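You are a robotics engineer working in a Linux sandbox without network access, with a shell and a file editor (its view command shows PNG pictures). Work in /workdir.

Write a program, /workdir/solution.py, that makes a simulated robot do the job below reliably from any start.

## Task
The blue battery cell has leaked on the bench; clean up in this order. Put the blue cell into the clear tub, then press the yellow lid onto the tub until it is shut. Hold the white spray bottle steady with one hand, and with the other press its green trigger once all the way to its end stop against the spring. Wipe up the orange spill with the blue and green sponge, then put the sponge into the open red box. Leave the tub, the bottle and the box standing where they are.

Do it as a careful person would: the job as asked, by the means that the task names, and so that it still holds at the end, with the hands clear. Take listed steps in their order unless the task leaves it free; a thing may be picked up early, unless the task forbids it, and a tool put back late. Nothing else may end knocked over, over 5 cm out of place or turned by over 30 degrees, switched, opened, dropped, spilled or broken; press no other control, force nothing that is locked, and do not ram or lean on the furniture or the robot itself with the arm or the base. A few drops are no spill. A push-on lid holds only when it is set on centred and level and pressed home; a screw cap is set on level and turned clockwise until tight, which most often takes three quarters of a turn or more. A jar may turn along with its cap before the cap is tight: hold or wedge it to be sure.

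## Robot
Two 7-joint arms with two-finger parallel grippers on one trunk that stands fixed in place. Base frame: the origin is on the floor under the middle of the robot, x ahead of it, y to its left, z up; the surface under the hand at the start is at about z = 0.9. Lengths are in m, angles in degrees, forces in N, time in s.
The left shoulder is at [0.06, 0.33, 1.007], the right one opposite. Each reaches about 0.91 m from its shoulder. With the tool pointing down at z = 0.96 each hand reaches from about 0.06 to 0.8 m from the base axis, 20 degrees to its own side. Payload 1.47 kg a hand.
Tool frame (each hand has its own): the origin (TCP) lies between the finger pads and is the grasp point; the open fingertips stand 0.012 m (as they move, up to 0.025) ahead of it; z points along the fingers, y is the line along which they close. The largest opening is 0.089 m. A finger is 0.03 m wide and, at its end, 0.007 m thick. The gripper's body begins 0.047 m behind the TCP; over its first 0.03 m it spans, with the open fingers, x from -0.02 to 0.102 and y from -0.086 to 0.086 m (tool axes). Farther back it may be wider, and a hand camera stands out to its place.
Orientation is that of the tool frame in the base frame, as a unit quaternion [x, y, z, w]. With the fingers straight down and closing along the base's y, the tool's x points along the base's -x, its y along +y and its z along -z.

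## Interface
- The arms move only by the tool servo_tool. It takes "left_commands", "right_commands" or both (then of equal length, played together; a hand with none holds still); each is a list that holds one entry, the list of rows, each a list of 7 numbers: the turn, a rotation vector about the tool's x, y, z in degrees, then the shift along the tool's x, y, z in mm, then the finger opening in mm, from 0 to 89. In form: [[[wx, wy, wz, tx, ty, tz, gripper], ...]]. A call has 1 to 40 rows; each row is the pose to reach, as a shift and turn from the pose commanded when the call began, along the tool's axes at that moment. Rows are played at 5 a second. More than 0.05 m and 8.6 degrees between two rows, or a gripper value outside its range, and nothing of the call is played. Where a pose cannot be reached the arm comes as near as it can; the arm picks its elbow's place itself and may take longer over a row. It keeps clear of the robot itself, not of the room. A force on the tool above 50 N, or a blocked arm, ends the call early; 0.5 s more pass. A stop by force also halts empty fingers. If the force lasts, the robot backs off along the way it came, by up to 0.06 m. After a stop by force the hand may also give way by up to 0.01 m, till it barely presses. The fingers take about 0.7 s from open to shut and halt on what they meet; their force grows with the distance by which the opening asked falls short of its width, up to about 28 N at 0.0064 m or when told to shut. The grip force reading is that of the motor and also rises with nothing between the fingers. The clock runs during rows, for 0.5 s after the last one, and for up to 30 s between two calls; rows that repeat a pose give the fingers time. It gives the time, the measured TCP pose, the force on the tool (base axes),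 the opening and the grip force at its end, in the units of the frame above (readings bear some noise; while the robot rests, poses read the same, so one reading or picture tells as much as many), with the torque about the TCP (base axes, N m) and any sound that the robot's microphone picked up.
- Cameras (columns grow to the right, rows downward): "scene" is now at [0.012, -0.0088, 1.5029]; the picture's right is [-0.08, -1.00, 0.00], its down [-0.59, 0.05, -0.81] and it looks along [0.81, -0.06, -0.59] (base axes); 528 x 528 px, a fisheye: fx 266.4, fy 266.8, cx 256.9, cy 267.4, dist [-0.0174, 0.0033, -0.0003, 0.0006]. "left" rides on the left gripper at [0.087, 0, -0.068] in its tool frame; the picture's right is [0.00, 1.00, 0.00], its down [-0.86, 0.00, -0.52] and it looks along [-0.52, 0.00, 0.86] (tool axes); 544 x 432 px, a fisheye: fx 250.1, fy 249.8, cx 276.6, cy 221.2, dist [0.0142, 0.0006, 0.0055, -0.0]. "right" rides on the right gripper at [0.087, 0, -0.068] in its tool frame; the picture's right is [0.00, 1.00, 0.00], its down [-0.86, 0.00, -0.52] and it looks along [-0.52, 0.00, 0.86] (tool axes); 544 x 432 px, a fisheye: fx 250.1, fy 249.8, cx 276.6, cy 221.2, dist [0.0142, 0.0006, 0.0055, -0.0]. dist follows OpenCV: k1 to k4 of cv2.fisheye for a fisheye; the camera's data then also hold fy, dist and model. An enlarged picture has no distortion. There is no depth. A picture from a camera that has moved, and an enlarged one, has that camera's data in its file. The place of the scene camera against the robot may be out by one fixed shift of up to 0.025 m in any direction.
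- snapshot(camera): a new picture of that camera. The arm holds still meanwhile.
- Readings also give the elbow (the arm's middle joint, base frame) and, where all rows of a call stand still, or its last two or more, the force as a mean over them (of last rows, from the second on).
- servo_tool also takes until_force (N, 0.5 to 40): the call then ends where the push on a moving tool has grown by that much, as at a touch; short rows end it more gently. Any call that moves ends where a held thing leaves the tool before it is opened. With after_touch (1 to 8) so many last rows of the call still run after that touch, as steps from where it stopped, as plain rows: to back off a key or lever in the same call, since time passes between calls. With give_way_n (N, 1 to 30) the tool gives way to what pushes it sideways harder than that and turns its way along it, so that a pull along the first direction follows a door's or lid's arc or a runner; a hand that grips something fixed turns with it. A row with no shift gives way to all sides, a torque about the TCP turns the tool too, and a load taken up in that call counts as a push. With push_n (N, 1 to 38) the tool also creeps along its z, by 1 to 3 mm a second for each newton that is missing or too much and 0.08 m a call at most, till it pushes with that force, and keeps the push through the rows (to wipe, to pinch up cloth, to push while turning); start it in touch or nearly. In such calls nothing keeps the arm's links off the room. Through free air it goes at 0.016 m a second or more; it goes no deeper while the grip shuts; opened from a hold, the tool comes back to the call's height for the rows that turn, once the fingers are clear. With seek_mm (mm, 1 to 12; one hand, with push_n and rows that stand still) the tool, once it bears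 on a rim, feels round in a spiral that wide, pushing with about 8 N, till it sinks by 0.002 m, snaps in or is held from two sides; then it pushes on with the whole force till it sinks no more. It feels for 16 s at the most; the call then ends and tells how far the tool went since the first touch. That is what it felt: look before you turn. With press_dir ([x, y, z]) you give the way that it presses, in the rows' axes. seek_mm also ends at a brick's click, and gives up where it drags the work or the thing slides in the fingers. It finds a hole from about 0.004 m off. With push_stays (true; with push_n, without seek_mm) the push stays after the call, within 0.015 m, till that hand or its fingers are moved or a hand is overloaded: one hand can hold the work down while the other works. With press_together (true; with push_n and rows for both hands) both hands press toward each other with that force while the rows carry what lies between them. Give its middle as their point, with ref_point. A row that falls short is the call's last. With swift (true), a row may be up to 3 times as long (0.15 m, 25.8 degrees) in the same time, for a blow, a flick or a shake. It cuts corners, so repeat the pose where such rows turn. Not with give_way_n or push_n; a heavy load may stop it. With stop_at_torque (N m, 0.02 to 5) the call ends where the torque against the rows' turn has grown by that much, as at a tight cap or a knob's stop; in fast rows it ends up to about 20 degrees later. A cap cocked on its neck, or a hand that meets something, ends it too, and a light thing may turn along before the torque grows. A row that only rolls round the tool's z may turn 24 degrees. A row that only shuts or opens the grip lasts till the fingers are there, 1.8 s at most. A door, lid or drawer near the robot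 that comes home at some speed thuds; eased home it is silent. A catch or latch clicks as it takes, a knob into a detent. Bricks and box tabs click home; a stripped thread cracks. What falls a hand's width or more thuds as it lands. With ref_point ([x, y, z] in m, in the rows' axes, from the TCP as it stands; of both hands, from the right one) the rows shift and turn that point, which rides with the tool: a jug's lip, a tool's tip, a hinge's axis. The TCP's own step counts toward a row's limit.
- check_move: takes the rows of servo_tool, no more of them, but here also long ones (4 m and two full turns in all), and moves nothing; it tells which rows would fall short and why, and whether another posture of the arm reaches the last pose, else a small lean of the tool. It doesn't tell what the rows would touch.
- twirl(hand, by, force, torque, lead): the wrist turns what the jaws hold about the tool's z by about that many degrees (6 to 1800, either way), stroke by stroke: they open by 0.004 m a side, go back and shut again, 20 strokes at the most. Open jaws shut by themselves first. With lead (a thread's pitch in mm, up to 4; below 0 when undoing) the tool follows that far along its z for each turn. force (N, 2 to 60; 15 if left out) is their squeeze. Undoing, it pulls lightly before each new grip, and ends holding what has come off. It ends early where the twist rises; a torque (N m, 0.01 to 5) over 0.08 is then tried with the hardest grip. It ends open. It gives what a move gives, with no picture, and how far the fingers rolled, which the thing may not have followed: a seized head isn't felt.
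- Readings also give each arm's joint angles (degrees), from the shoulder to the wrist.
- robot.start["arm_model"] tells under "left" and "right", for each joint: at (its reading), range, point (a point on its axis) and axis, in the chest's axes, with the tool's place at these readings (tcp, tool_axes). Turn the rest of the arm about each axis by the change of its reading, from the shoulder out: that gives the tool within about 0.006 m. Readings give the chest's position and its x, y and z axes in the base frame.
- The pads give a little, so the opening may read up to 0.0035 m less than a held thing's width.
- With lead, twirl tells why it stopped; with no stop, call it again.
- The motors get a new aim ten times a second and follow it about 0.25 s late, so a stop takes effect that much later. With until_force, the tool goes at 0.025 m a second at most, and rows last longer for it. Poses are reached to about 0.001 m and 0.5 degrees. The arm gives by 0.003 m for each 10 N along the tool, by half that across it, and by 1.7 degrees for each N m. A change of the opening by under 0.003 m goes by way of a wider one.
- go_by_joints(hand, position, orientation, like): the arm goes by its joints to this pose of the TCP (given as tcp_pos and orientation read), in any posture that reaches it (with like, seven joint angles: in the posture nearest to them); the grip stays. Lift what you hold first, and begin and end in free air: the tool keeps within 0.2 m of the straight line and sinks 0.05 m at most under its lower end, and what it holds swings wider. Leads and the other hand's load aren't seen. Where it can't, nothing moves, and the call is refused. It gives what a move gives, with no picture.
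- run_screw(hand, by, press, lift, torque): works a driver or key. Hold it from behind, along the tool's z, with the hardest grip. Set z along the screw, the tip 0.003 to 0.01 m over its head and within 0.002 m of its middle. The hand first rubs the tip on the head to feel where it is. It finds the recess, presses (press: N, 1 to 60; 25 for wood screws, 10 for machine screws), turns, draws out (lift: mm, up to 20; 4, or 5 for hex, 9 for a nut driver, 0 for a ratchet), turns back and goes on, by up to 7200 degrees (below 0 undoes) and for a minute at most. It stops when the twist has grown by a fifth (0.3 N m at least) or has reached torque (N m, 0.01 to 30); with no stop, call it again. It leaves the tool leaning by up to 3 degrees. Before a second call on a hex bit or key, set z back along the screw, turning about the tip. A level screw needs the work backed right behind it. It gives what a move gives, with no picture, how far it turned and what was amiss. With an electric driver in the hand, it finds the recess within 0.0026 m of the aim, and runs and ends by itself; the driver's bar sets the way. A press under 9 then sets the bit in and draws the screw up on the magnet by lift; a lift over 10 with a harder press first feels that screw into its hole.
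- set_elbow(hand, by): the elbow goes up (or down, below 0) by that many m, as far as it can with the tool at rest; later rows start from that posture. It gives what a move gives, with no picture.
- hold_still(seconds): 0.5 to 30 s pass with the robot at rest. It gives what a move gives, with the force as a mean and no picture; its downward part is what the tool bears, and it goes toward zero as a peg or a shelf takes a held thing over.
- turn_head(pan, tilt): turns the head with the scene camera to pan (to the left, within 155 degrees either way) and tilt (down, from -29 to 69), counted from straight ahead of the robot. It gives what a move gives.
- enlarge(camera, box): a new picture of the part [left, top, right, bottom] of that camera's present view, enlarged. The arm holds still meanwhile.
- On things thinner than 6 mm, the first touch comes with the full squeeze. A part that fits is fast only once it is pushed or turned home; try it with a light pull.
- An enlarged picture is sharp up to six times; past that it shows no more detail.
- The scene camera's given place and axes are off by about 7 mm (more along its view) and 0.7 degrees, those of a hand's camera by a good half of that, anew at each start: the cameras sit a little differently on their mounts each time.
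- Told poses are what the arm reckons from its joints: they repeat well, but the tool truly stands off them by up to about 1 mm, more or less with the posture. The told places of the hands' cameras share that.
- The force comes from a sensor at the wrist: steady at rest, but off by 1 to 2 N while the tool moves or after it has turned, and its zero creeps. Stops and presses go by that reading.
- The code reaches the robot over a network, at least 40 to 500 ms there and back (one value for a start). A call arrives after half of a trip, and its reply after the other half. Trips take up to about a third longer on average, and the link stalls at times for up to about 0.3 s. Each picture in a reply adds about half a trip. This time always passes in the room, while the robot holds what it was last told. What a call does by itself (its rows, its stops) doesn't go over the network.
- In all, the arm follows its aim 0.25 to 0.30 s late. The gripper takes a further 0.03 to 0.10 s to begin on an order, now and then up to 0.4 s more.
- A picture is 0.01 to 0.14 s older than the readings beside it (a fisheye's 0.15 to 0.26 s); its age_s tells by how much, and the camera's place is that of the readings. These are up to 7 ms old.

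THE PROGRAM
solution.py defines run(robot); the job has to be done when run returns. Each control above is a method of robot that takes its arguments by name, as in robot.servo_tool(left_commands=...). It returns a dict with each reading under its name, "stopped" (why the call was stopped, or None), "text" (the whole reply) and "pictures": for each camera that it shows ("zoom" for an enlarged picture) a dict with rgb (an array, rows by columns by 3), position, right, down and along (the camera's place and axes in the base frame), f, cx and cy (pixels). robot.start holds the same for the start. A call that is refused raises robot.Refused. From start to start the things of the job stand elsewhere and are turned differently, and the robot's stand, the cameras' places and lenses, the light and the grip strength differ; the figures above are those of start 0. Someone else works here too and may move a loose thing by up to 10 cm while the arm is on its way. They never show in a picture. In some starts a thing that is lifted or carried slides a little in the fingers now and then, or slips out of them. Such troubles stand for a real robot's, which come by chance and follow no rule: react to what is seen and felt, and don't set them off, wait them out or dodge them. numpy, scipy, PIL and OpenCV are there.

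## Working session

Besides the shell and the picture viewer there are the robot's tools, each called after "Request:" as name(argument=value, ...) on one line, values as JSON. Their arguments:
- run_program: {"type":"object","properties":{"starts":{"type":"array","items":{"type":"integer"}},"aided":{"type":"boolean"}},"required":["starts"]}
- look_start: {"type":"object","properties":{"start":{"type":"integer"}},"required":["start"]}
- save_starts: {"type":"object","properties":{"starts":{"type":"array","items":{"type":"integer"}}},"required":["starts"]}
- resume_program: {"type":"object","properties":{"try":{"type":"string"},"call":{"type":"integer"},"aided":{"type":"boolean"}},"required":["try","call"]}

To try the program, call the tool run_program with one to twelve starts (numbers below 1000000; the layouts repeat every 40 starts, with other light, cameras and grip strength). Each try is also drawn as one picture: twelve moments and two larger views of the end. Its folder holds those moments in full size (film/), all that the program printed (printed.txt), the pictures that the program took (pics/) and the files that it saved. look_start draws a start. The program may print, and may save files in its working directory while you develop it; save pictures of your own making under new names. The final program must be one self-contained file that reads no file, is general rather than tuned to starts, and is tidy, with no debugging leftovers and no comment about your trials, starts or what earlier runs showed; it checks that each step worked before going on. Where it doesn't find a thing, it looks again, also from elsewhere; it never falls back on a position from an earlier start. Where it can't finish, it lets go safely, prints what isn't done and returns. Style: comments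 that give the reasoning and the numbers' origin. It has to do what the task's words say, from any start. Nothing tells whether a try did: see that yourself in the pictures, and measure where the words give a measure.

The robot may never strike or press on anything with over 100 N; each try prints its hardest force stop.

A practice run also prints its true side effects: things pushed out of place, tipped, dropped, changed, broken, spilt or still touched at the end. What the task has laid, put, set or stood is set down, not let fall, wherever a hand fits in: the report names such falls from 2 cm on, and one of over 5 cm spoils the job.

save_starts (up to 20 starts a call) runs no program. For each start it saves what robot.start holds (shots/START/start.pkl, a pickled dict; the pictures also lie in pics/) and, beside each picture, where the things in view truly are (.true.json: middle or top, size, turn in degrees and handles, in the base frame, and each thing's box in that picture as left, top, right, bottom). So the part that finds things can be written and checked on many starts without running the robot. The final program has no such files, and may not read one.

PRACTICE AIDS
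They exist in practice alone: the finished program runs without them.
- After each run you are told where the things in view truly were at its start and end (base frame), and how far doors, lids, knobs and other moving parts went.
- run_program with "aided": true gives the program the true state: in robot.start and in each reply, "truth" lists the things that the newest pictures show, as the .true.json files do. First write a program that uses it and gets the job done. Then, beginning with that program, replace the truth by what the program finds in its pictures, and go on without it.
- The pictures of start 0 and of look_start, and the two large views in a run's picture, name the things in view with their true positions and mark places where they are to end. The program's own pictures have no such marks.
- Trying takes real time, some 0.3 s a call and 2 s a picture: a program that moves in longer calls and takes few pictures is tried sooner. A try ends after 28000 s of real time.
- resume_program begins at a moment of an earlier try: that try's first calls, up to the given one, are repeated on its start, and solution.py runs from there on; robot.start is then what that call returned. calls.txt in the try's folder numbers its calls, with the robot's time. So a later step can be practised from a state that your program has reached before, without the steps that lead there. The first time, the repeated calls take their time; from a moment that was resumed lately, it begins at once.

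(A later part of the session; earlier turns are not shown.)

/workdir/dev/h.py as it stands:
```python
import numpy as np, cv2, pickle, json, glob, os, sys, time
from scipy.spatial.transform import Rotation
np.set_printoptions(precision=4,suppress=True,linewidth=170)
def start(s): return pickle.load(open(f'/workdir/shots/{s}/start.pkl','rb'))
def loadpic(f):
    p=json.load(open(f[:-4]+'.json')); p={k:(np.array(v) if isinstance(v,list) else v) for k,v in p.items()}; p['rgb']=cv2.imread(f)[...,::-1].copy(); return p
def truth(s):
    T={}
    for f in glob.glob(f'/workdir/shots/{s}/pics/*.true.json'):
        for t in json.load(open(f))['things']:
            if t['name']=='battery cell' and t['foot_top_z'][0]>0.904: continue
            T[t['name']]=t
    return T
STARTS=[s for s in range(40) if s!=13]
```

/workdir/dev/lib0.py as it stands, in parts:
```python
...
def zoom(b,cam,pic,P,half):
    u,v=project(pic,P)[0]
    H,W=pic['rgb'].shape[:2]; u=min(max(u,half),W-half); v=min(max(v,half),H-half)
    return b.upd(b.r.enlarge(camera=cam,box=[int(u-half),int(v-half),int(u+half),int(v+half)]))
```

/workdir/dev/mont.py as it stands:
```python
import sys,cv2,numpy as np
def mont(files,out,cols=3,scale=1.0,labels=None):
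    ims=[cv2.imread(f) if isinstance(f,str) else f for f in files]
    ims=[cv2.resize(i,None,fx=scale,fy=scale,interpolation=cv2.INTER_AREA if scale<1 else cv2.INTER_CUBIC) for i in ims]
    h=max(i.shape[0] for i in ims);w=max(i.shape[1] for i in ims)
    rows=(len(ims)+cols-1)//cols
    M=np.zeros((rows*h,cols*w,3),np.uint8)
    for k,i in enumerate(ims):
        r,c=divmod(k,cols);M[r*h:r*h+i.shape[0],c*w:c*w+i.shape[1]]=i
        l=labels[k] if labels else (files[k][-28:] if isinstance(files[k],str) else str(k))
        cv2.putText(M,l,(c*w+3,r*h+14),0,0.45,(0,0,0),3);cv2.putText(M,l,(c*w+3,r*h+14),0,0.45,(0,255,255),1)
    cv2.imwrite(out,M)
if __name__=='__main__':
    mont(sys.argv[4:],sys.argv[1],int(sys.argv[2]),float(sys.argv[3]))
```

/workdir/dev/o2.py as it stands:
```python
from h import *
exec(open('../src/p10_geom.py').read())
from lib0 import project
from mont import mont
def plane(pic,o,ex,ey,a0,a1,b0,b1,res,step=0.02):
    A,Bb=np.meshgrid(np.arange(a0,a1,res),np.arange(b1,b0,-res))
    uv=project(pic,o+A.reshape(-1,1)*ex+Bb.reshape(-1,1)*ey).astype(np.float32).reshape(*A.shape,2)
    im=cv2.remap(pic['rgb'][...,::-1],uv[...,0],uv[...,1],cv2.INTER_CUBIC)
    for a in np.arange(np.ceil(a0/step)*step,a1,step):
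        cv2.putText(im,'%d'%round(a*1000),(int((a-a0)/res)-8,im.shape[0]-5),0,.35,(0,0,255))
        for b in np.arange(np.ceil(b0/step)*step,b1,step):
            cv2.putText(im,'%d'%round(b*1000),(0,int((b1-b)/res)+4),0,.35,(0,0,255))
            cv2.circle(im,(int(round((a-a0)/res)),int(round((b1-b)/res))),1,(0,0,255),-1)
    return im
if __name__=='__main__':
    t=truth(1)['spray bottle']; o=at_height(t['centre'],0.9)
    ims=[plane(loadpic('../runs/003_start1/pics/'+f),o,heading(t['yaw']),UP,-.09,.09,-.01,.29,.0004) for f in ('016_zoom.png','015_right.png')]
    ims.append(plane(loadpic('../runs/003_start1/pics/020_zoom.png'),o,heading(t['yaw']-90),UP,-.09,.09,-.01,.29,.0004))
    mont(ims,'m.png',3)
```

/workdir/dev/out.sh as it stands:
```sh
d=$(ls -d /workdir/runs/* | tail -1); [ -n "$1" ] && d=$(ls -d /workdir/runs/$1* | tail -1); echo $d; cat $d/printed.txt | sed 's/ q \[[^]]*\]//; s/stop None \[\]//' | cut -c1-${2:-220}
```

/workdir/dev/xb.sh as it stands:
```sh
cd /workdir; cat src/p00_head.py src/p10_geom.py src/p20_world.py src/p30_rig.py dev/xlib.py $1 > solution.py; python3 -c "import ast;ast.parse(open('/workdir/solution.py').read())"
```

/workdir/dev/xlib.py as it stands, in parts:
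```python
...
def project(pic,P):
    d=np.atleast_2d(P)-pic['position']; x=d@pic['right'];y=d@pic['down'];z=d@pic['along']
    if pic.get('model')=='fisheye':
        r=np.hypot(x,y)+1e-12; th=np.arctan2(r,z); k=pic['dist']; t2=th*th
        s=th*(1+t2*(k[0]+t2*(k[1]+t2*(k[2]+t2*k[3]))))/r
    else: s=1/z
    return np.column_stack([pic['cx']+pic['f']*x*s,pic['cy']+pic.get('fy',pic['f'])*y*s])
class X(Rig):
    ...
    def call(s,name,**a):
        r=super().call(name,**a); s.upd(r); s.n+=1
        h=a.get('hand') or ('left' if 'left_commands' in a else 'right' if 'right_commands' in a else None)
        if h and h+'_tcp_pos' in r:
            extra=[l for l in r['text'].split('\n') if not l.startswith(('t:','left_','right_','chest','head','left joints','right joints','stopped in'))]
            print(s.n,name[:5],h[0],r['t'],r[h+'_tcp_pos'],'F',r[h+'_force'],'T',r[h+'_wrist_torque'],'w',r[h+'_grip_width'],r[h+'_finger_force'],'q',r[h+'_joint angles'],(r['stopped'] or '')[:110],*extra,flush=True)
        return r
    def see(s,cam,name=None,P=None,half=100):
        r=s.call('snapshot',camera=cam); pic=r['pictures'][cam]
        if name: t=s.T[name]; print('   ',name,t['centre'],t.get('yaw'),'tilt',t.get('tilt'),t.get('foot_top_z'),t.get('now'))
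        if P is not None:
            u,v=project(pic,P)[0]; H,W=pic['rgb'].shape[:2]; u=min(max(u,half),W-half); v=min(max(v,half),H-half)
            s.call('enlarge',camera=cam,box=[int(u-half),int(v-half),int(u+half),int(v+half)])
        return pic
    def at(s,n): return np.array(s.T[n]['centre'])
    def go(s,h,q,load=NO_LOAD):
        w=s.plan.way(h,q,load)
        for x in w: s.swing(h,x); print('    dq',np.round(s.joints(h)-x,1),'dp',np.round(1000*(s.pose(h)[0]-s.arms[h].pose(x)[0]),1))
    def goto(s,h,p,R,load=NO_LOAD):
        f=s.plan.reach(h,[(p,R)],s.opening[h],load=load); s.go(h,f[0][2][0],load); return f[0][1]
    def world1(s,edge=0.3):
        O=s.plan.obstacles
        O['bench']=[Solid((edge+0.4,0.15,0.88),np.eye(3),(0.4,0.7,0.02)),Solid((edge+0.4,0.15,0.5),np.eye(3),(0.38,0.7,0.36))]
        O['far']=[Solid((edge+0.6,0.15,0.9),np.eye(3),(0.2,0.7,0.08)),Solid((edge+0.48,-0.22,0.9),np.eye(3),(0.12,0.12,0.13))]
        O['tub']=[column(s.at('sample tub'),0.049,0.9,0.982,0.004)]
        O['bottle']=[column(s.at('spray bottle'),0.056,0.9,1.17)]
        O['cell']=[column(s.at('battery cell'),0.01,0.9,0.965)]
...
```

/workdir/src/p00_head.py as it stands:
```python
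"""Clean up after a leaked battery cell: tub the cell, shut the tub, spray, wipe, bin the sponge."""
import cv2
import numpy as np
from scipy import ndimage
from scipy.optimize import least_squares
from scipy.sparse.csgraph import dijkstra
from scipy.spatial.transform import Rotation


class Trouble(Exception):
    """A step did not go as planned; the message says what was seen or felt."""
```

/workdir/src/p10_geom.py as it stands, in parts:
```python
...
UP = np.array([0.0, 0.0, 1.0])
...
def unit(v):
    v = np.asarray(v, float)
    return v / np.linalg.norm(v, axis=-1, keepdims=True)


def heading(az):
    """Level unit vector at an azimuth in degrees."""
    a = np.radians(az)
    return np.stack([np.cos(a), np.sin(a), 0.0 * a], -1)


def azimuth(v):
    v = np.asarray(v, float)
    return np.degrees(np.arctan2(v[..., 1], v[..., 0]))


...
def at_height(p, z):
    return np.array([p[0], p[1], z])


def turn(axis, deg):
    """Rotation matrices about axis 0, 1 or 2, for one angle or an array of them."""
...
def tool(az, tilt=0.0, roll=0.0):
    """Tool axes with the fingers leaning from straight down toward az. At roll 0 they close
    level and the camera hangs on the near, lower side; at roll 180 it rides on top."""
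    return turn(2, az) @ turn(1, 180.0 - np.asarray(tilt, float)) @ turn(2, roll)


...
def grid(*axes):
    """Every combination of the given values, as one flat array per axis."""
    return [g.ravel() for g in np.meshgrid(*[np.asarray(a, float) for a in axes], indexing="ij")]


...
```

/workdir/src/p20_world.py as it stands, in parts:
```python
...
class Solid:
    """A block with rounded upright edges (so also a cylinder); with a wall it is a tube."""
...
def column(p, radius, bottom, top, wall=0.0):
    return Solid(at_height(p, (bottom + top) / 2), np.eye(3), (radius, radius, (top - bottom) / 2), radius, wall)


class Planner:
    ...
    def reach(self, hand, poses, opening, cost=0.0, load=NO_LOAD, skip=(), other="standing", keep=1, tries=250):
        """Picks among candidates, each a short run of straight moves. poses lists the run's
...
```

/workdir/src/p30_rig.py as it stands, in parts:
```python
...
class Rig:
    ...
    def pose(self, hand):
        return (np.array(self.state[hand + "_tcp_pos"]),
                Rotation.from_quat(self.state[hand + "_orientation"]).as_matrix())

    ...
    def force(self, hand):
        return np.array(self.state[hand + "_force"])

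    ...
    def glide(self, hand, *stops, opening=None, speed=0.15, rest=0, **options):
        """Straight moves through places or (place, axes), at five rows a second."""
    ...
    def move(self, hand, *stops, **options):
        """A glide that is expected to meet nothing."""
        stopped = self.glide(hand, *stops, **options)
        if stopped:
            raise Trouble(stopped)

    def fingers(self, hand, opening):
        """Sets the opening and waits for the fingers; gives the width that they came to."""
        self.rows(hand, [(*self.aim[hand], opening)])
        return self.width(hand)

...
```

Request:
resume_program(try="006_start1", call=28, aided=true)

```text
start 1: the program ran to its end; ended at 68 s after 26 calls; force stops 0; side effects: pad was laid on the spill, not wiped over it; picture: runs/007_start1/film.png
truly, at the start (base frame, m): battery cell middle [0.43, 0.075, 0.932], turned 102.0 degrees; sample tub middle [0.614, 0.265, 0.941], turned -109.0 degrees; spray bottle middle [0.485, -0.258, 1.035], turned -28.0 degrees; spray bottle trigger middle [0.452, -0.241, 1.125], turned to -0.0 degrees (shut 0.0, open 20.0); cleaning sponge middle [0.555, -0.15, 0.916]; reject box middle [0.793, 0.108, 0.93], turned 81.0 degrees; tub lid middle [0.42, 0.3, 0.905], turned -90.0 degrees
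truly, at the end (base frame, m): battery cell middle [0.43, 0.075, 0.932], turned 102.0 degrees; sample tub middle [0.615, 0.262, 0.941], turned -108.0 degrees; spray bottle middle [0.485, -0.258, 1.035], turned -28.0 degrees; spray bottle trigger middle [0.452, -0.241, 1.125], turned to -0.0 degrees (shut 0.0, open 20.0); cleaning sponge middle [0.555, -0.15, 0.916]; reject box middle [0.793, 0.108, 0.93], turned 81.0 degrees; tub lid middle [0.615, 0.262, 0.981], turned -118.0 degrees; reject box lid middle [0.724, 0.118, 1.015], turned to 105.0 degrees (shut 0.0, open 105.0); battery cell middle [0.871, 0.283, 0.94], turned 123.0 degrees; short honeycomb tray middle [0.835, 0.36, 0.911], turned -90.0 degrees; battery cell middle [0.871, 0.303, 0.94], turned 106.0 degrees; battery cell middle [0.871, 0.324, 0.94], turned -137.0 degrees; battery cell middle [0.871, 0.344, 0.94], turned -133.0 degrees; battery cell middle [0.853, 0.395, 0.94], turned -32.0 degrees; battery cell middle [0.871, 0.365, 0.94], turned 142.0 degrees; battery cell middle [0.889, 0.293, 0.94], turned -13.0 degrees
truly, parts that move: spray bottle trigger turns from 0 (shut) to 20 (open) degrees: -0 at the start, -0 to -0 on the way, -0 at the end; reject box lid turns from 0 (shut) to 105 (open) degrees: 105 at the start, 105 to 105 on the way, 105 at the end; upper bench drawer slides from 0 (shut) to 290 (open) mm: 0 at the start, 0 to 0 on the way, 0 at the end; lower bench drawer slides from 0 (shut) to 290 (open) mm: 0 at the start, 0 to 0 on the way, 0 at the end
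41.7, 26.3, -74.1, 126.6, 100.6, 101.2, -43.3] 
    tub lid [0.615, 0.261, 0.989] -120.0 tilt 10 [0.972, 1.006] None
4 servo l 44.3 [0.5717, 0.3368, 1.0068] F [-0.2, 0.1, 0.1] T [0.01, 0.01, 0.02] w 0.0145 0.0 q [39.3, 25.7, -74.9, 126.6, 98.1, 103.1, -43.7] 
    tub lid [0.615, 0.263, 0.985] -119.0 tilt 4 [0.974, 0.995] None
    sample tub [0.614, 0.264, 0.941] -109.0 tilt 0 [0.9, 0.982] None
9 servo l 47.1 [0.5629, 0.352, 1.0577] F [0.1, -0.1, -0.1] T [-0.01, 0.0, -0.02] w 0.0145 0.1 q [46.2, 19.4, -84.2, 124.7, 92.9, 101.5, -38.1] 
10 servo l 48.3 [0.5629, 0.3522, 1.0576] F [0.0, 0.1, 0.0] T [0.0, 0.0, 0.0] w 0.0 23.1 q [46.0, 19.4, -84.1, 124.7, 92.9, 101.6, -38.2] 
11 go_by l 51.9 [0.6154, 0.263, 1.04] F [0.4, 0.2, 0.6] T [-0.05, 0.11, 0.0] w 0.0 22.1 q [133.4, -39.4, -100.2, 81.9, -38.4, 89.7, -149.6] 
    dq [-0.3 -1.1  1.1 -0.4 -1.   0.6  0.4] dp [0.4 0.  0. ]
12 servo l 54.5 [0.615, 0.2629, 1.0141] F [0.0, 0.1, 0.9] T [-0.01, 0.0, 0.0] w 0.0 22.7 q [131.9, -40.6, -100.2, 86.2, -39.6, 86.3, -148.4] stopped in row 9 (left hand): the force on the tool changed by as much as was asked; the commanded pose now li
13 servo l 56.0 [0.6151, 0.2628, 1.0138] F [-0.3, 0.2, 3.1] T [0.01, 0.03, 0.0] w 0.0 22.4 q [131.9, -40.6, -100.2, 86.2, -39.7, 86.2, -148.3] 
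14 servo l 57.6 [0.6153, 0.2624, 1.0136] F [-0.9, 0.7, 6.6] T [0.02, 0.06, -0.01] w 0.0 22.1 q [131.9, -40.7, -100.2, 86.3, -39.7, 86.1, -148.3] 
    tub lid [0.615, 0.263, 0.984] -119.0 tilt 4 [0.974, 0.995] None
16 servo l 59.6 [0.6153, 0.2623, 1.0136] F [-0.3, 0.0, 7.9] T [-0.01, 0.1, 0.01] w 0.0 22.3 q [131.7, -40.7, -100.1, 86.4, -39.7, 86.0, -148.3] 
17 servo l 61.2 [0.6154, 0.262, 1.0134] F [-0.7, 0.2, 11.1] T [0.02, 0.14, 0.01] w 0.0 21.6 q [132.1, -40.6, -100.3, 86.2, -40.0, 86.2, -148.2] 
    tub lid [0.615, 0.263, 0.984] -119.0 tilt 4 [0.974, 0.995] None
19 servo l 63.2 [0.615, 0.2624, 1.0102] F [-1.3, 0.2, 9.2] T [0.01, -0.01, 0.0] w 0.0 21.6 q [131.8, -40.7, -100.2, 86.9, -40.1, 85.6, -148.0]  heard: snap
20 servo l 64.8 [0.6152, 0.2623, 1.0101] F [-1.7, 0.6, 12.5] T [0.01, 0.03, 0.0] w 0.0 21.9 q [131.7, -40.7, -100.2, 86.9, -40.2, 85.6, -148.0] 
    tub lid [0.615, 0.262, 0.981] -118.0 tilt 0 [0.976, 0.986] None
22 servo l 66.3 [0.615, 0.2632, 1.0595] F [-0.4, 0.5, -0.8] T [-0.08, -0.07, 0.0] w 0.0 22.6 q [134.9, -39.4, -99.5, 78.4, -38.8, 93.1, -149.7] 
    tub lid [0.615, 0.262, 0.981] -118.0 tilt 0 [0.976, 0.986] None
    sample tub [0.615, 0.262, 0.941] -108.0 tilt 0 [0.9, 0.982] None
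```

```bash
cd /workdir; dev/out.sh | head -20; d=$(ls -d runs/* | tail -1); python3 dev/mont.py dev/m.png 3 0.7 $d/pics/*zoom.png
```

```text
/workdir/runs/007_start1
['stopped', 'text', 't', 'left_tcp_pos', 'left_orientation', 'left_force', 'left_wrist_torque', 'left_grip_width', 'left_finger_force', 'left_joint angles', 'left_elbow', 'right_tcp_pos', 'right_orientation', 'right_forc
1 servo l 41.1 [0.5821, 0.3177, 1.0031] F [-0.2, 0.0, -0.1] T [-0.02, 0.0, 0.01] w 0.0145 0.0 
    tub lid [0.615, 0.261, 0.989] -120.0 tilt 10 [0.972, 1.006] None
4 servo l 44.3 [0.5717, 0.3368, 1.0068] F [-0.2, 0.1, 0.1] T [0.01, 0.01, 0.02] w 0.0145 0.0 
    tub lid [0.615, 0.263, 0.985] -119.0 tilt 4 [0.974, 0.995] None
    sample tub [0.614, 0.264, 0.941] -109.0 tilt 0 [0.9, 0.982] None
9 servo l 47.1 [0.5629, 0.352, 1.0577] F [0.1, -0.1, -0.1] T [-0.01, 0.0, -0.02] w 0.0145 0.1 
10 servo l 48.3 [0.5629, 0.3522, 1.0576] F [0.0, 0.1, 0.0] T [0.0, 0.0, 0.0] w 0.0 23.1 
11 go_by l 51.9 [0.6154, 0.263, 1.04] F [0.4, 0.2, 0.6] T [-0.05, 0.11, 0.0] w 0.0 22.1 
    dq [-0.3 -1.1  1.1 -0.4 -1.   0.6  0.4] dp [0.4 0.  0. ]
12 servo l 54.5 [0.615, 0.2629, 1.0141] F [0.0, 0.1, 0.9] T [-0.01, 0.0, 0.0] w 0.0 22.7 stopped in row 9 (left hand): the force on the tool changed by as much as was asked; the commanded pose now li
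13 servo l 56.0 [0.6151, 0.2628, 1.0138] F [-0.3, 0.2, 3.1] T [0.01, 0.03, 0.0] w 0.0 22.4 
14 servo l 57.6 [0.6153, 0.2624, 1.0136] F [-0.9, 0.7, 6.6] T [0.02, 0.06, -0.01] w 0.0 22.1 
    tub lid [0.615, 0.263, 0.984] -119.0 tilt 4 [0.974, 0.995] None
16 servo l 59.6 [0.6153, 0.2623, 1.0136] F [-0.3, 0.0, 7.9] T [-0.01, 0.1, 0.01] w 0.0 22.3 
17 servo l 61.2 [0.6154, 0.262, 1.0134] F [-0.7, 0.2, 11.1] T [0.02, 0.14, 0.01] w 0.0 21.6 
    tub lid [0.615, 0.263, 0.984] -119.0 tilt 4 [0.974, 0.995] None
19 servo l 63.2 [0.615, 0.2624, 1.0102] F [-1.3, 0.2, 9.2] T [0.01, -0.01, 0.0] w 0.0 21.6  heard: snap
20 servo l 64.8 [0.6152, 0.2623, 1.0101] F [-1.7, 0.6, 12.5] T [0.01, 0.03, 0.0] w 0.0 21.9 
```

View /workdir/dev/m.png

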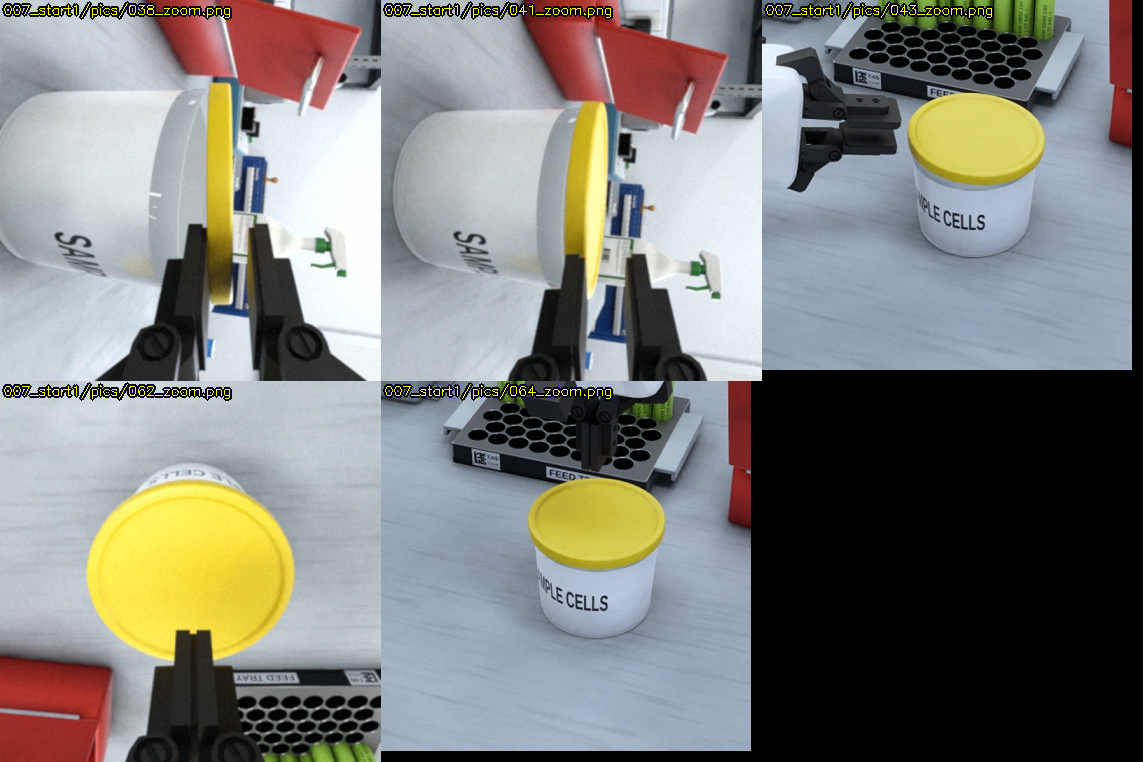

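```bash
cd /workdir
cat > dev/e5.py <<'E'
def bottle(x):
    x.world1(); O=x.plan.obstacles
    t=x.T['spray bottle']; o=at_height(t['centre'],0.9); f=-heading(t['yaw']); s=np.cross(UP,f); B=turn(2,t['yaw'])
    O['bottle']=[Solid(o+0.07*UP,B,(0.05,0.03,0.07),0.025),column(o,0.02,0.9,1.13),Solid(o+0.255*UP,B,(0.055,0.014,0.015)),Solid(o+0.22*UP+0.038*f,B,(0.007,0.007,0.022))]
    # side, top and front views
    for h,cam,tg in [('right',o-s*0.22+0.22*UP,0.2),('left',o+f*0.2+0.22*UP,0.2),('right',o+0.42*UP,0.2)]:
        along=unit(o+tg*UP-cam+[1e-4,0,0]); rolls=np.arange(0,360,20.)
        Rc=tool(azimuth(along),np.degrees(np.arccos(-along[2])),rolls); R=Rc@turn(1,31.2); p=cam-R@np.array([0.087,0,-0.068])
        try:
            x.goto(h,p,R); x.see(h,None,o+0.21*UP,75)
            if cam[2]<1.3: x.see(h,None,o+0.1*UP,130)
        except Exception as e: print('view',repr(e))
    x.fingers('right',0.06)
    roll,tilt=grid((0,180),(-20,0,20,40)); R=tool(azimuth(f),tilt,roll); p=o-0.015*f+0.255*UP
    g=x.plan.reach('right',[(p,R),(p-R[...,2]*0.06,R)],0.06,cost=abs(tilt)/100,skip=('bottle',))[0]; R=R[g[1]]
    x.go('right',g[2][1]); x.move('right',(p,R),speed=0.06); x.see('right','spray bottle',p,120)
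    x.fingers('right',0); x.see('right','spray bottle')
    x.fingers('left',0)
    daz,tilt,roll=grid((-30,-15,0,15,30),(60,75,90),(90,-90)); R=tool(azimuth(-f)+daz,tilt,roll); c=o+0.046*f+0.209*UP; p=c-R[...,2]*0.0245
    g=x.plan.reach('left',[(p-0.016*f,R),(p+0.04*f,R)],0.0,cost=abs(daz)/50,skip=('bottle',))[0]; i=g[1]; print(daz[i],tilt[i],roll[i]); R=R[i]; p=p[i]
    x.go('left',g[2][1]); x.see('left',None,c,100); x.call('turn_head',pan=-28,tilt=35)
    x.move('left',(p+0.006*f,R),speed=0.05)
    for k in range(0,14):
        st=x.glide('left',p-0.0025*k*f,speed=0.02,rest=2); F=x.force('left')@f
        print('   travel',round((p-x.pose('left')[0])@f*1000,1),'F',round(F,1),'holder',x.force('right'),x.pose('right')[0])
        if k%2==0 or F>22: x.see('left','spray bottle trigger')
        if st or F>22: break
    x.see('left','spray bottle',c,100); x.see('scene',None,c,50)
    x.move('left',p+0.04*f,speed=0.05); x.see('left','spray bottle')
    x.fingers('right',0.06); p,R=x.pose('right'); x.move('right',p-R[:,2]*0.06); x.see('scene','spray bottle',o+0.1*UP,90)
def wipe(x):
    x.world1(0.35); O=x.plan.obstacles; h='right'
    t=x.T['cleaning sponge']; print(t); C=np.array(t['corners']); c=x.at('cleaning sponge'); e=C[1]-C[0]
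    if np.linalg.norm(e[:2])<0.075: e=C[2]-C[1]
    az=azimuth(e)
    pic=x.robot.start['pictures']['scene']; x.call('turn_head',pan=0,tilt=45)
    rgb=None
    x.goto('left',np.array([0.25,0.45,1.25]),tool(np.arange(-30,60,15.)))
    pic=x.see('scene'); rgb=pic['rgb'].astype(int)
    XX,YY=np.meshgrid(np.arange(0.35,0.8,0.002),np.arange(-0.3,0.3,0.002)); P=np.stack([XX.ravel(),YY.ravel(),0*XX.ravel()+0.9],1); uv=np.round(project(pic,P)).astype(int); col=rgb[uv[:,1],uv[:,0]]
    m=(col[:,0]>col[:,1]+15)&(col[:,1]>col[:,2]+15)&(col[:,0]<1.7*col[:,1]); sp=np.median(P[m],0); print('spill',sp,m.sum())
    R=tool(az+np.array([0,180.]),0); p=at_height(c,0.9+0.012+0.016)
    g=x.plan.reach(h,[(p,R),(p+0.07*UP,R)],0.085)[0]; R=R[g[1]]
    x.fingers(h,0.085); x.go(h,g[2][1]); x.see(h,None,c,110); x.move(h,(p,R),speed=0.08)
    x.fingers(h,0.05); x.fingers(h,0.0)
    x.move(h,p+0.05*UP); x.see(h,None,c+0.05*UP,110); print(x.T['cleaning sponge'])
    x.go(h,x.plan.reach(h,[(at_height(sp+[0.09,0,0],0.98),R)],0.06)[0][2][0]); x.see(h,None,sp,110)
    a=at_height(sp+[0.0,0.08,0],0.945); x.move(h,a)
    x.glide(h,a-0.03*UP,speed=0.02,until_force=4); z=x.pose(h)[0][2]
    x.glide(h,at_height(a,z-0.002),rest=3)
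    x.glide(h,at_height(sp+[0,-0.08,0],z-0.002),speed=0.08)
    x.see('scene',None,sp,44); print(x.T['cleaning sponge'])
    x.glide(h,at_height(sp+[0,0.08,0],z-0.002),speed=0.08)
    x.see('scene',None,sp,44)
    x.glide(h,at_height(sp+[0.02,0.08,0],z),at_height(sp+[0.02,-0.08,0],z),speed=0.08,push_n=6)
    x.see('scene',None,sp,44)
    x.move(h,at_height(sp+[0.09,0,0],1.0)); x.see(h,None,sp,110); print(x.T['cleaning sponge'])
    print([t['name'] for t in x.call('snapshot',camera='scene')['truth']])
def run(robot):
    x=X(robot)
    (bottle if abs(x.at('spray bottle')[0]-0.485)<0.002 else wipe)(x)
E
dev/xb.sh dev/e5.py
```

```text
(no output)
```

Request:
run_program(starts=[1,20], aided=true)

```text
start 1: the program ran to its end; ended at 58 s after 54 calls; force stops 0; side effects: pad was laid on the spill, not wiped over it; picture: runs/008_start1/film.png
truly, at the start (base frame, m): battery cell middle [0.43, 0.075, 0.932], turned 102.0 degrees; sample tub middle [0.614, 0.265, 0.941], turned -109.0 degrees; spray bottle middle [0.485, -0.258, 1.035], turned -28.0 degrees; spray bottle trigger middle [0.452, -0.241, 1.125], turned to -0.0 degrees (shut 0.0, open 20.0); cleaning sponge middle [0.555, -0.15, 0.916]; reject box middle [0.793, 0.108, 0.93], turned 81.0 degrees; tub lid middle [0.42, 0.3, 0.905], turned -90.0 degrees
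truly, at the end (base frame, m): battery cell middle [0.43, 0.075, 0.932], turned 102.0 degrees; sample tub middle [0.614, 0.265, 0.941], turned -109.0 degrees; spray bottle middle [0.485, -0.259, 1.035], turned -28.0 degrees; spray bottle trigger middle [0.453, -0.242, 1.125], turned to -0.0 degrees (shut 0.0, open 20.0); cleaning sponge middle [0.555, -0.15, 0.916]; reject box middle [0.793, 0.108, 0.93], turned 81.0 degrees; sprung contact pin middle [0.765, -0.15, 1.075], slid to -0.0 (shut 0.0, open 0.003); contact arm middle [0.776, -0.15, 1.075], turned to 108.0 degrees (shut 0.0, open 108.0); start button middle [0.7, -0.303, 0.955], slid to -0.0 (shut 0.0, open 0.004); mode dial middle [0.71, -0.235, 0.962], turned to -0.0 degrees (shut -55.0, open 55.0); analyser power switch middle [0.752, -0.303, 0.956], turned to 9.0 degrees (shut 9.0, open -9.0); cell analyser middle [0.735, -0.22, 0.961], turned -90.0 degrees; bench scale tare button middle [0.594, -0.495, 0.919], slid to -0.0 (shut 0.0, open 0.002); bench scale middle [0.68, -0.44, 0.909], turned -90.0 degrees
truly, parts that move: spray bottle trigger turns from 0 (shut) to 20 (open) degrees: -0 at the start, -0 to 20 on the way, -0 at the end; contact arm turns from 0 (shut) to 108 (open) degrees: 108 at the start, 108 to 108 on the way, 108 at the end; mode dial turns from -55 (shut) to 55 (open) degrees: -0 at the start, -0 to -0 on the way, -0 at the end; start button slides from 0 (shut) to 4 (open) mm: -0 at the start, -0 to -0 on the way, -0 at the end; analyser power switch turns from 9 (shut) to -9 (open) degrees: 9 at the start, 9 to 9 on the way, 9 at the end; reject box lid turns from 0 (shut) to 105 (open) degrees: 105 at the start, 105 to 105 on the way, 105 at the end; bench scale tare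 button slides from 0 (shut) to 2 (open) mm: -0 at the start, -0 to -0 on the way, -0 at the end; sprung contact pin slides from 0 (shut) to 3 (open) mm: -0 at the start, -0 to -0 on the way, -0 at the end
3 -4.4 -0.5] [ 0.4993 -0.2664  1.1551]
    spray bottle trigger [0.458, -0.245, 1.125] None tilt None None 10.1
35 servo l 41.0 [0.434, -0.2327, 1.1088] F [-6.1, 6.0, -0.9] T [-0.06, 0.03, 0.02] w 0.0 22.9 q [31.6, 13.7, 37.3, 112.2, -127.8, 53.8, -138.0] 
   travel 13.6 F 8.2 holder [ 6.3 -4.9 -0.4] [ 0.4997 -0.2669  1.1551]
36 servo l 42.3 [0.436, -0.2337, 1.1085] F [-6.3, 6.3, -0.6] T [-0.07, 0.03, 0.01] w 0.0 22.6 q [31.7, 14.1, 37.2, 111.9, -128.0, 53.8, -138.1] 
   travel 15.8 F 8.5 holder [ 6.7 -5.5 -0.4] [ 0.5    -0.2673  1.1551]
    spray bottle trigger [0.46, -0.246, 1.125] None tilt None None 15.4
38 servo l 44.1 [0.4379, -0.2348, 1.1087] F [-7.4, 6.2, -0.9] T [-0.06, 0.03, 0.01] w 0.0 22.9 q [31.6, 14.4, 37.1, 111.5, -128.2, 53.6, -138.2] 
   travel 18.0 F 9.4 holder [ 7.6 -5.7 -0.3] [ 0.5003 -0.2675  1.155 ]
39 servo l 45.5 [0.4392, -0.2361, 1.1087] F [-8.5, 7.0, -1.1] T [-0.09, 0.01, 0.03] w 0.0 22.7 q [31.6, 14.7, 37.1, 111.1, -128.3, 53.5, -138.3] 
   travel 19.8 F 10.8 holder [ 8.6 -6.3 -0.4] [ 0.5006 -0.2683  1.155 ]
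    spray bottle trigger [0.463, -0.248, 1.125] None tilt None None 20.0
41 servo l 47.3 [0.4404, -0.2373, 1.1084] F [-9.5, 8.1, -1.3] T [-0.09, 0.03, 0.02] w 0.0 22.8 q [31.7, 15.1, 37.0, 110.7, -128.4, 53.5, -138.5] 
   travel 21.4 F 12.2 holder [ 9.9 -7.6 -0.7] [ 0.5016 -0.2696  1.1553]
42 servo l 48.7 [0.4409, -0.2385, 1.1085] F [-12.2, 10.2, -1.1] T [-0.08, 0.02, 0.02] w 0.0 23.1 q [31.7, 15.3, 37.0, 110.5, -128.6, 53.5, -138.5] 
   travel 22.4 F 15.6 holder [12.6 -9.2 -0.5] [ 0.5017 -0.2707  1.1551]
    spray bottle trigger [0.464, -0.25, 1.125] None tilt None None 20.0
44 servo l 50.6 [0.4417, -0.2399, 1.1082] F [-14.0, 11.5, -0.9] T [-0.09, 0.04, 0.02] w 0.0 22.6 q [31.8, 15.7, 37.0, 110.1, -128.7, 53.5, -138.6] 
   travel 23.8 F 17.8 holder [ 14.3 -10.9  -0.4] [ 0.5025 -0.272   1.1554]
    spray bottle [0.49, -0.265, 1.035] -29.0 tilt 0 [0.9, 1.17] None
49 servo l 54.6 [0.3872, -0.206, 1.1097] F [0.7, -0.1, -0.3] T [-0.05, 0.01, -0.04] w 0.0 22.6 q [32.7, 4.6, 38.7, 121.3, -123.0, 54.7, -135.6] 
    spray bottle [0.485, -0.259, 1.035] -28.0 tilt 0 [0.9, 1.17] None
51 servo r 56.2 [0.4981, -0.2648, 1.1553] F [0.2, -0.3, -0.5] T [0.07, 0.04, -0.02] w 0.0595 0.0 q [53.9, -6.1, -41.8, 90.8, -4.2, 93.7, -139.8] 
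52 servo r 57.6 [0.4978, -0.2638, 1.2154] F [0.2, -0.3, -0.6] T [0.06, 0.03, 0.0] w 0.0595 0.0 q [51.6, 0.7, -43.5, 74.7, 0.4, 104.7, -143.5] 
    spray bottle [0.485, -0.259, 1.035] -28.0 tilt 0 [0.9, 1.17] None

start 20: the program crashed; ended at 3 s after 3 calls; force stops 0; side effects: pad was laid on the spill, not wiped over it; picture: runs/008_start20/film.png
truly, at the start (base frame, m): battery cell middle [0.558, 0.06, 0.932], turned -171.0 degrees; sample tub middle [0.599, 0.273, 0.941], turned 18.0 degrees; spray bottle middle [0.553, -0.326, 1.035], turned 178.0 degrees; spray bottle trigger middle [0.59, -0.328, 1.125], turned to -0.0 degrees (shut 0.0, open 20.0); cleaning sponge middle [0.648, 0.057, 0.916]; reject box middle [0.909, -0.051, 0.93], turned -125.0 degrees; tub lid middle [0.47, 0.25, 0.905], turned -90.0 degrees
truly, at the end (base frame, m): battery cell middle [0.558, 0.06, 0.932], turned -171.0 degrees; sample tub middle [0.599, 0.273, 0.941], turned 18.0 degrees; spray bottle middle [0.553, -0.326, 1.035], turned 178.0 degrees; spray bottle trigger middle [0.59, -0.328, 1.125], turned to -0.0 degrees (shut 0.0, open 20.0); cleaning sponge middle [0.648, 0.057, 0.916]; reject box middle [0.909, -0.051, 0.93], turned -125.0 degrees; tub lid middle [0.47, 0.25, 0.905], turned -90.0 degrees
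truly, parts that move: spray bottle trigger turns from 0 (shut) to 20 (open) degrees: -0 at the start, -0 to -0 on the way, -0 at the end
{'name': 'cleaning sponge', 'centre': [0.648, 0.057, 0.916], 'corners': [[0.694, 0.085, 0.903], [0.605, 0.089, 0.917], [0.602, 0.029, 0.903], [0.691, 0.025, 0.903]], 'top_z': 0.932}
2 go_by l 2.8 [0.2501, 0.4502, 1.2502] F [-0.1, -0.2, -0.3] T [0.04, -0.03, -0.03] w 0.0888 0.0 q [45.4, -48.9, -26.4, 96.1, -24.7, 127.1, -138.1] 
    dq [-0.   0.2 -0.1 -0.2  0.1  0.1 -0.1] dp [0.1 0.2 0.2]
spill [ 0.588 -0.03   0.9  ] 837
Traceback (most recent call last):
  File "solution.py", line 570, in run
    (bottle if abs(x.at('spray bottle')[0]-0.485)<0.002 else wipe)(x)
    ~~~~~~~~~~~~~~~~~~~~~~~~~~~~~~~~~~~~~~~~~~~~~~~~~~~~~~~~~~~~~~^^^
  File "solution.py", line 552, in wipe
    g=x.plan.reach(h,[(p,R),(p+0.07*UP,R)],0.085)[0]; R=R[g[1]]
      ~~~~~~~~~~~~~~~~~~~~~~~~~~~~~~~~~~~~~~~~~~~^^^
IndexError: list index out of range
```

```bash
cd /workdir; ls -ld --time-style=full-iso runs/*; dev/out.sh 008 170 | grep -v dq; dev/out.sh 009 250| grep -v dq; python3 dev/mont.py dev/m.png 4 0.7 runs/008*/pics/*zoom.png;  python3 dev/mont.py dev/m2.png 4 0.6 runs/009*/pics/*zoom.png
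```

```text
drwxr-xr-x 4 agent agent 4096 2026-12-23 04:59:49.249656148 +0000 runs/003_start1
drwxr-xr-x 4 agent agent 4096 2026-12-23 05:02:31.005648884 +0000 runs/004_start1
drwxr-xr-x 4 agent agent 4096 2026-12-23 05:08:08.921633708 +0000 runs/005_start3
drwxr-xr-x 4 agent agent 4096 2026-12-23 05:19:54.953602001 +0000 runs/006_start1
drwxr-xr-x 4 agent agent 4096 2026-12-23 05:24:31.953589561 +0000 runs/007_start1
drwxr-xr-x 4 agent agent 4096 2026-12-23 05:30:01.721574752 +0000 runs/008_start1
drwxr-xr-x 4 agent agent 4096 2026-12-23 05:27:11.469582398 +0000 runs/008_start20
/workdir/runs/008_start20
{'name': 'cleaning sponge', 'centre': [0.648, 0.057, 0.916], 'corners': [[0.694, 0.085, 0.903], [0.605, 0.089, 0.917], [0.602, 0.029, 0.903], [0.691, 0.025, 0.903]], 'top
2 go_by l 2.8 [0.2501, 0.4502, 1.2502] F [-0.1, -0.2, -0.3] T [0.04, -0.03, -0.03] w 0.0888 0.0 
spill [ 0.588 -0.03   0.9  ] 837
Traceback (most recent call last):
  File "solution.py", line 570, in run
    (bottle if abs(x.at('spray bottle')[0]-0.485)<0.002 else wipe)(x)
    ~~~~~~~~~~~~~~~~~~~~~~~~~~~~~~~~~~~~~~~~~~~~~~~~~~~~~~~~~~~~~~^^^
  File "solution.py", line 552, in wipe
    g=x.plan.reach(h,[(p,R),(p+0.07*UP,R)],0.085)[0]; R=R[g[1]]
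      ~~~~~~~~~~~~~~~~~~~~~~~~~~~~~~~~~~~~~~~~~~~^^^
IndexError: list index out of range
ls: cannot access '/workdir/runs/009*': No such file or directory
cat: /printed.txt: No such file or directory
[ WARN:0@0.007] global loadsave.cpp:275 findDecoder imread_('runs/009*/pics/*zoom.png'): can't open/read file: check file path/integrity
Traceback (most recent call last):
  File "/workdir/dev/mont.py", line 14, in <module>
    mont(sys.argv[4:],sys.argv[1],int(sys.argv[2]),float(sys.argv[3]))
    ~~~~^^^^^^^^^^^^^^^^^^^^^^^^^^^^^^^^^^^^^^^^^^^^^^^^^^^^^^^^^^^^^^
  File "/workdir/dev/mont.py", line 4, in mont
    ims=[cv2.resize(i,None,fx=scale,fy=scale,interpolation=cv2.INTER_AREA if scale<1 else cv2.INTER_CUBIC) for i in ims]
         ~~~~~~~~~~^^^^^^^^^^^^^^^^^^^^^^^^^^^^^^^^^^^^^^^^^^^^^^^^^^^^^^^^^^^^^^^^^^^^^^^^^^^^^^^^^^^^^^^
cv2.error: OpenCV(4.12.0) /io/opencv/modules/imgproc/src/resize.cpp:4208: error: (-215:Assertion failed) !ssize.empty() in function 'resize'
```

```bash
cd /workdir
dev/out.sh 008_start1 170 | grep -v dq | sed -n '1,28p' | cut -c1-120; cd dev; cat > t5.py <<'E'
from o2 import *
t=truth(1)['spray bottle']; o=at_height(t['centre'],0.9); fs=sorted(glob.glob('../runs/008_start1/pics/*zoom.png')); print(fs)
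P=[loadpic(f) for f in fs]; ex=heading(t['yaw']); ey=heading(t['yaw']+90)
ims=[plane(P[0],o,ex,UP,-.07,.07,0.14,.29,.00033,0.01),plane(P[1],o,ex,UP,-.1,.1,-.01,.21,.0005)]
ims+=[plane(P[2],o,ey,UP,-.07,.07,0.14,.29,.00033,0.01),plane(P[3],o,ey,UP,-.1,.1,-.01,.21,.0005)]
ims+=[plane(P[4],o+0.27*UP,ex,ey,-.07,.07,-0.07,.07,.00033,0.01)]
ims+=[cv2.resize(p['rgb'][...,::-1],(430,430)) for p in P[-4:-1]]
mont(ims,'m.png',4)
E
python3 t5.py
```

```text
/workdir/runs/008_start1
1 go_by r 3.2 [0.5166, -0.1449, 1.1401] F [0.0, 0.2, -1.3] T [-0.15, 0.03, 0.01] w 0.0887 0.2 
view IndexError('list index out of range')
6 go_by r 7.2 [0.4554, -0.2228, 1.3144] F [1.5, -1.3, -1.8] T [0.3, 0.13, 0.15] w 0.0887 0.0 
7 go_by r 8.6 [0.4658, -0.292, 1.2165] F [1.3, -1.7, -1.6] T [0.33, 0.12, 0.14] w 0.0887 0.1 
10 servo r 10.8 [0.4659, -0.292, 1.2169] F [1.5, -1.3, -1.4] T [0.28, 0.15, 0.15] w 0.06 0.0 
11 go_by r 12.2 [0.4653, -0.2921, 1.2773] F [1.6, -1.5, -1.5] T [0.32, 0.14, 0.15] w 0.06 0.1 
12 go_by r 14.9 [0.4982, -0.2655, 1.2147] F [0.3, -0.3, -0.3] T [0.08, 0.05, 0.01] w 0.06 0.0 
13 servo r 16.7 [0.4979, -0.2642, 1.1553] F [0.1, -0.3, -0.2] T [0.07, 0.02, 0.0] w 0.06 0.0 
    spray bottle [0.485, -0.258, 1.035] -28.0 tilt 0 [0.9, 1.17] None
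16 servo r 18.9 [0.498, -0.2646, 1.1553] F [-0.2, -0.6, -0.3] T [0.08, 0.04, 0.02] w 0.024 29.1 
    spray bottle [0.485, -0.258, 1.035] -28.0 tilt 0 [0.9, 1.17] None
18 servo l 20.8 [0.3277, 0.2145, 1.2834] F [0.2, -0.1, 0.0] T [0.02, 0.02, -0.01] w 0.0 23.0 
0.0 90.0 90.0
19 go_by l 23.9 [0.3875, -0.2062, 1.1079] F [0.7, -0.2, -0.3] T [-0.05, 0.02, -0.01] w 0.0 23.0 
23 servo l 27.9 [0.4175, -0.2222, 1.1101] F [0.5, -0.4, -0.1] T [-0.06, 0.02, 0.02] w 0.0 22.6 
24 servo l 29.5 [0.4226, -0.2249, 1.1101] F [0.5, -0.2, -0.1] T [-0.05, 0.03, -0.02] w 0.0 22.4 
   travel -0.1 F -0.5 holder [-0.8 -0.2 -0.6] [ 0.498  -0.2646  1.1553]
    spray bottle trigger [0.452, -0.241, 1.125] None tilt None None -0.0
26 servo l 31.4 [0.4246, -0.2258, 1.1102] F [0.5, -0.2, -0.2] T [-0.06, 0.03, -0.01] w 0.0 22.8 
   travel 2.1 F -0.5 holder [-0.8 -0.3 -0.6] [ 0.498  -0.2646  1.1553]
27 servo l 32.8 [0.4251, -0.2267, 1.1104] F [-2.5, 3.1, 0.1] T [-0.07, 0.03, 0.02] w 0.0 23.0 
   travel 2.9 F 3.7 holder [ 1.5 -2.1 -0.4] [ 0.4983 -0.2651  1.1553]
    spray bottle trigger [0.453, -0.241, 1.125] None tilt None None -0.0
29 servo l 34.6 [0.4266, -0.228, 1.1102] F [-3.8, 3.6, -0.2] T [-0.07, 0.02, 0.02] w 0.0 22.1 
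   travel 4.9 F 5.0 holder [ 3.3 -3.3 -0.7] [ 0.4987 -0.2656  1.1553]
30 servo l 36.0 [0.4286, -0.2288, 1.1096] F [-4.5, 4.4, -0.1] T [-0.08, 0.01, 0.02] w 0.0 23.0 
   travel 7.0 F 6.0 holder [ 3.6 -3.5 -0.4] [ 0.4988 -0.2657  1.1552]
['../runs/008_start1/pics/003_zoom.png', '../runs/008_start1/pics/005_zoom.png', '../runs/008_start1/pics/010_zoom.png', '../runs/008_start1/pics/017_zoom.png', '../runs/008_start1/pics/024_zoom.png', '../runs/008_start1/pics/054_zoom.png', '../runs/008_start1/pics/056_zoom.png', '../runs/008_start1/pics/063_zoom.png']
```

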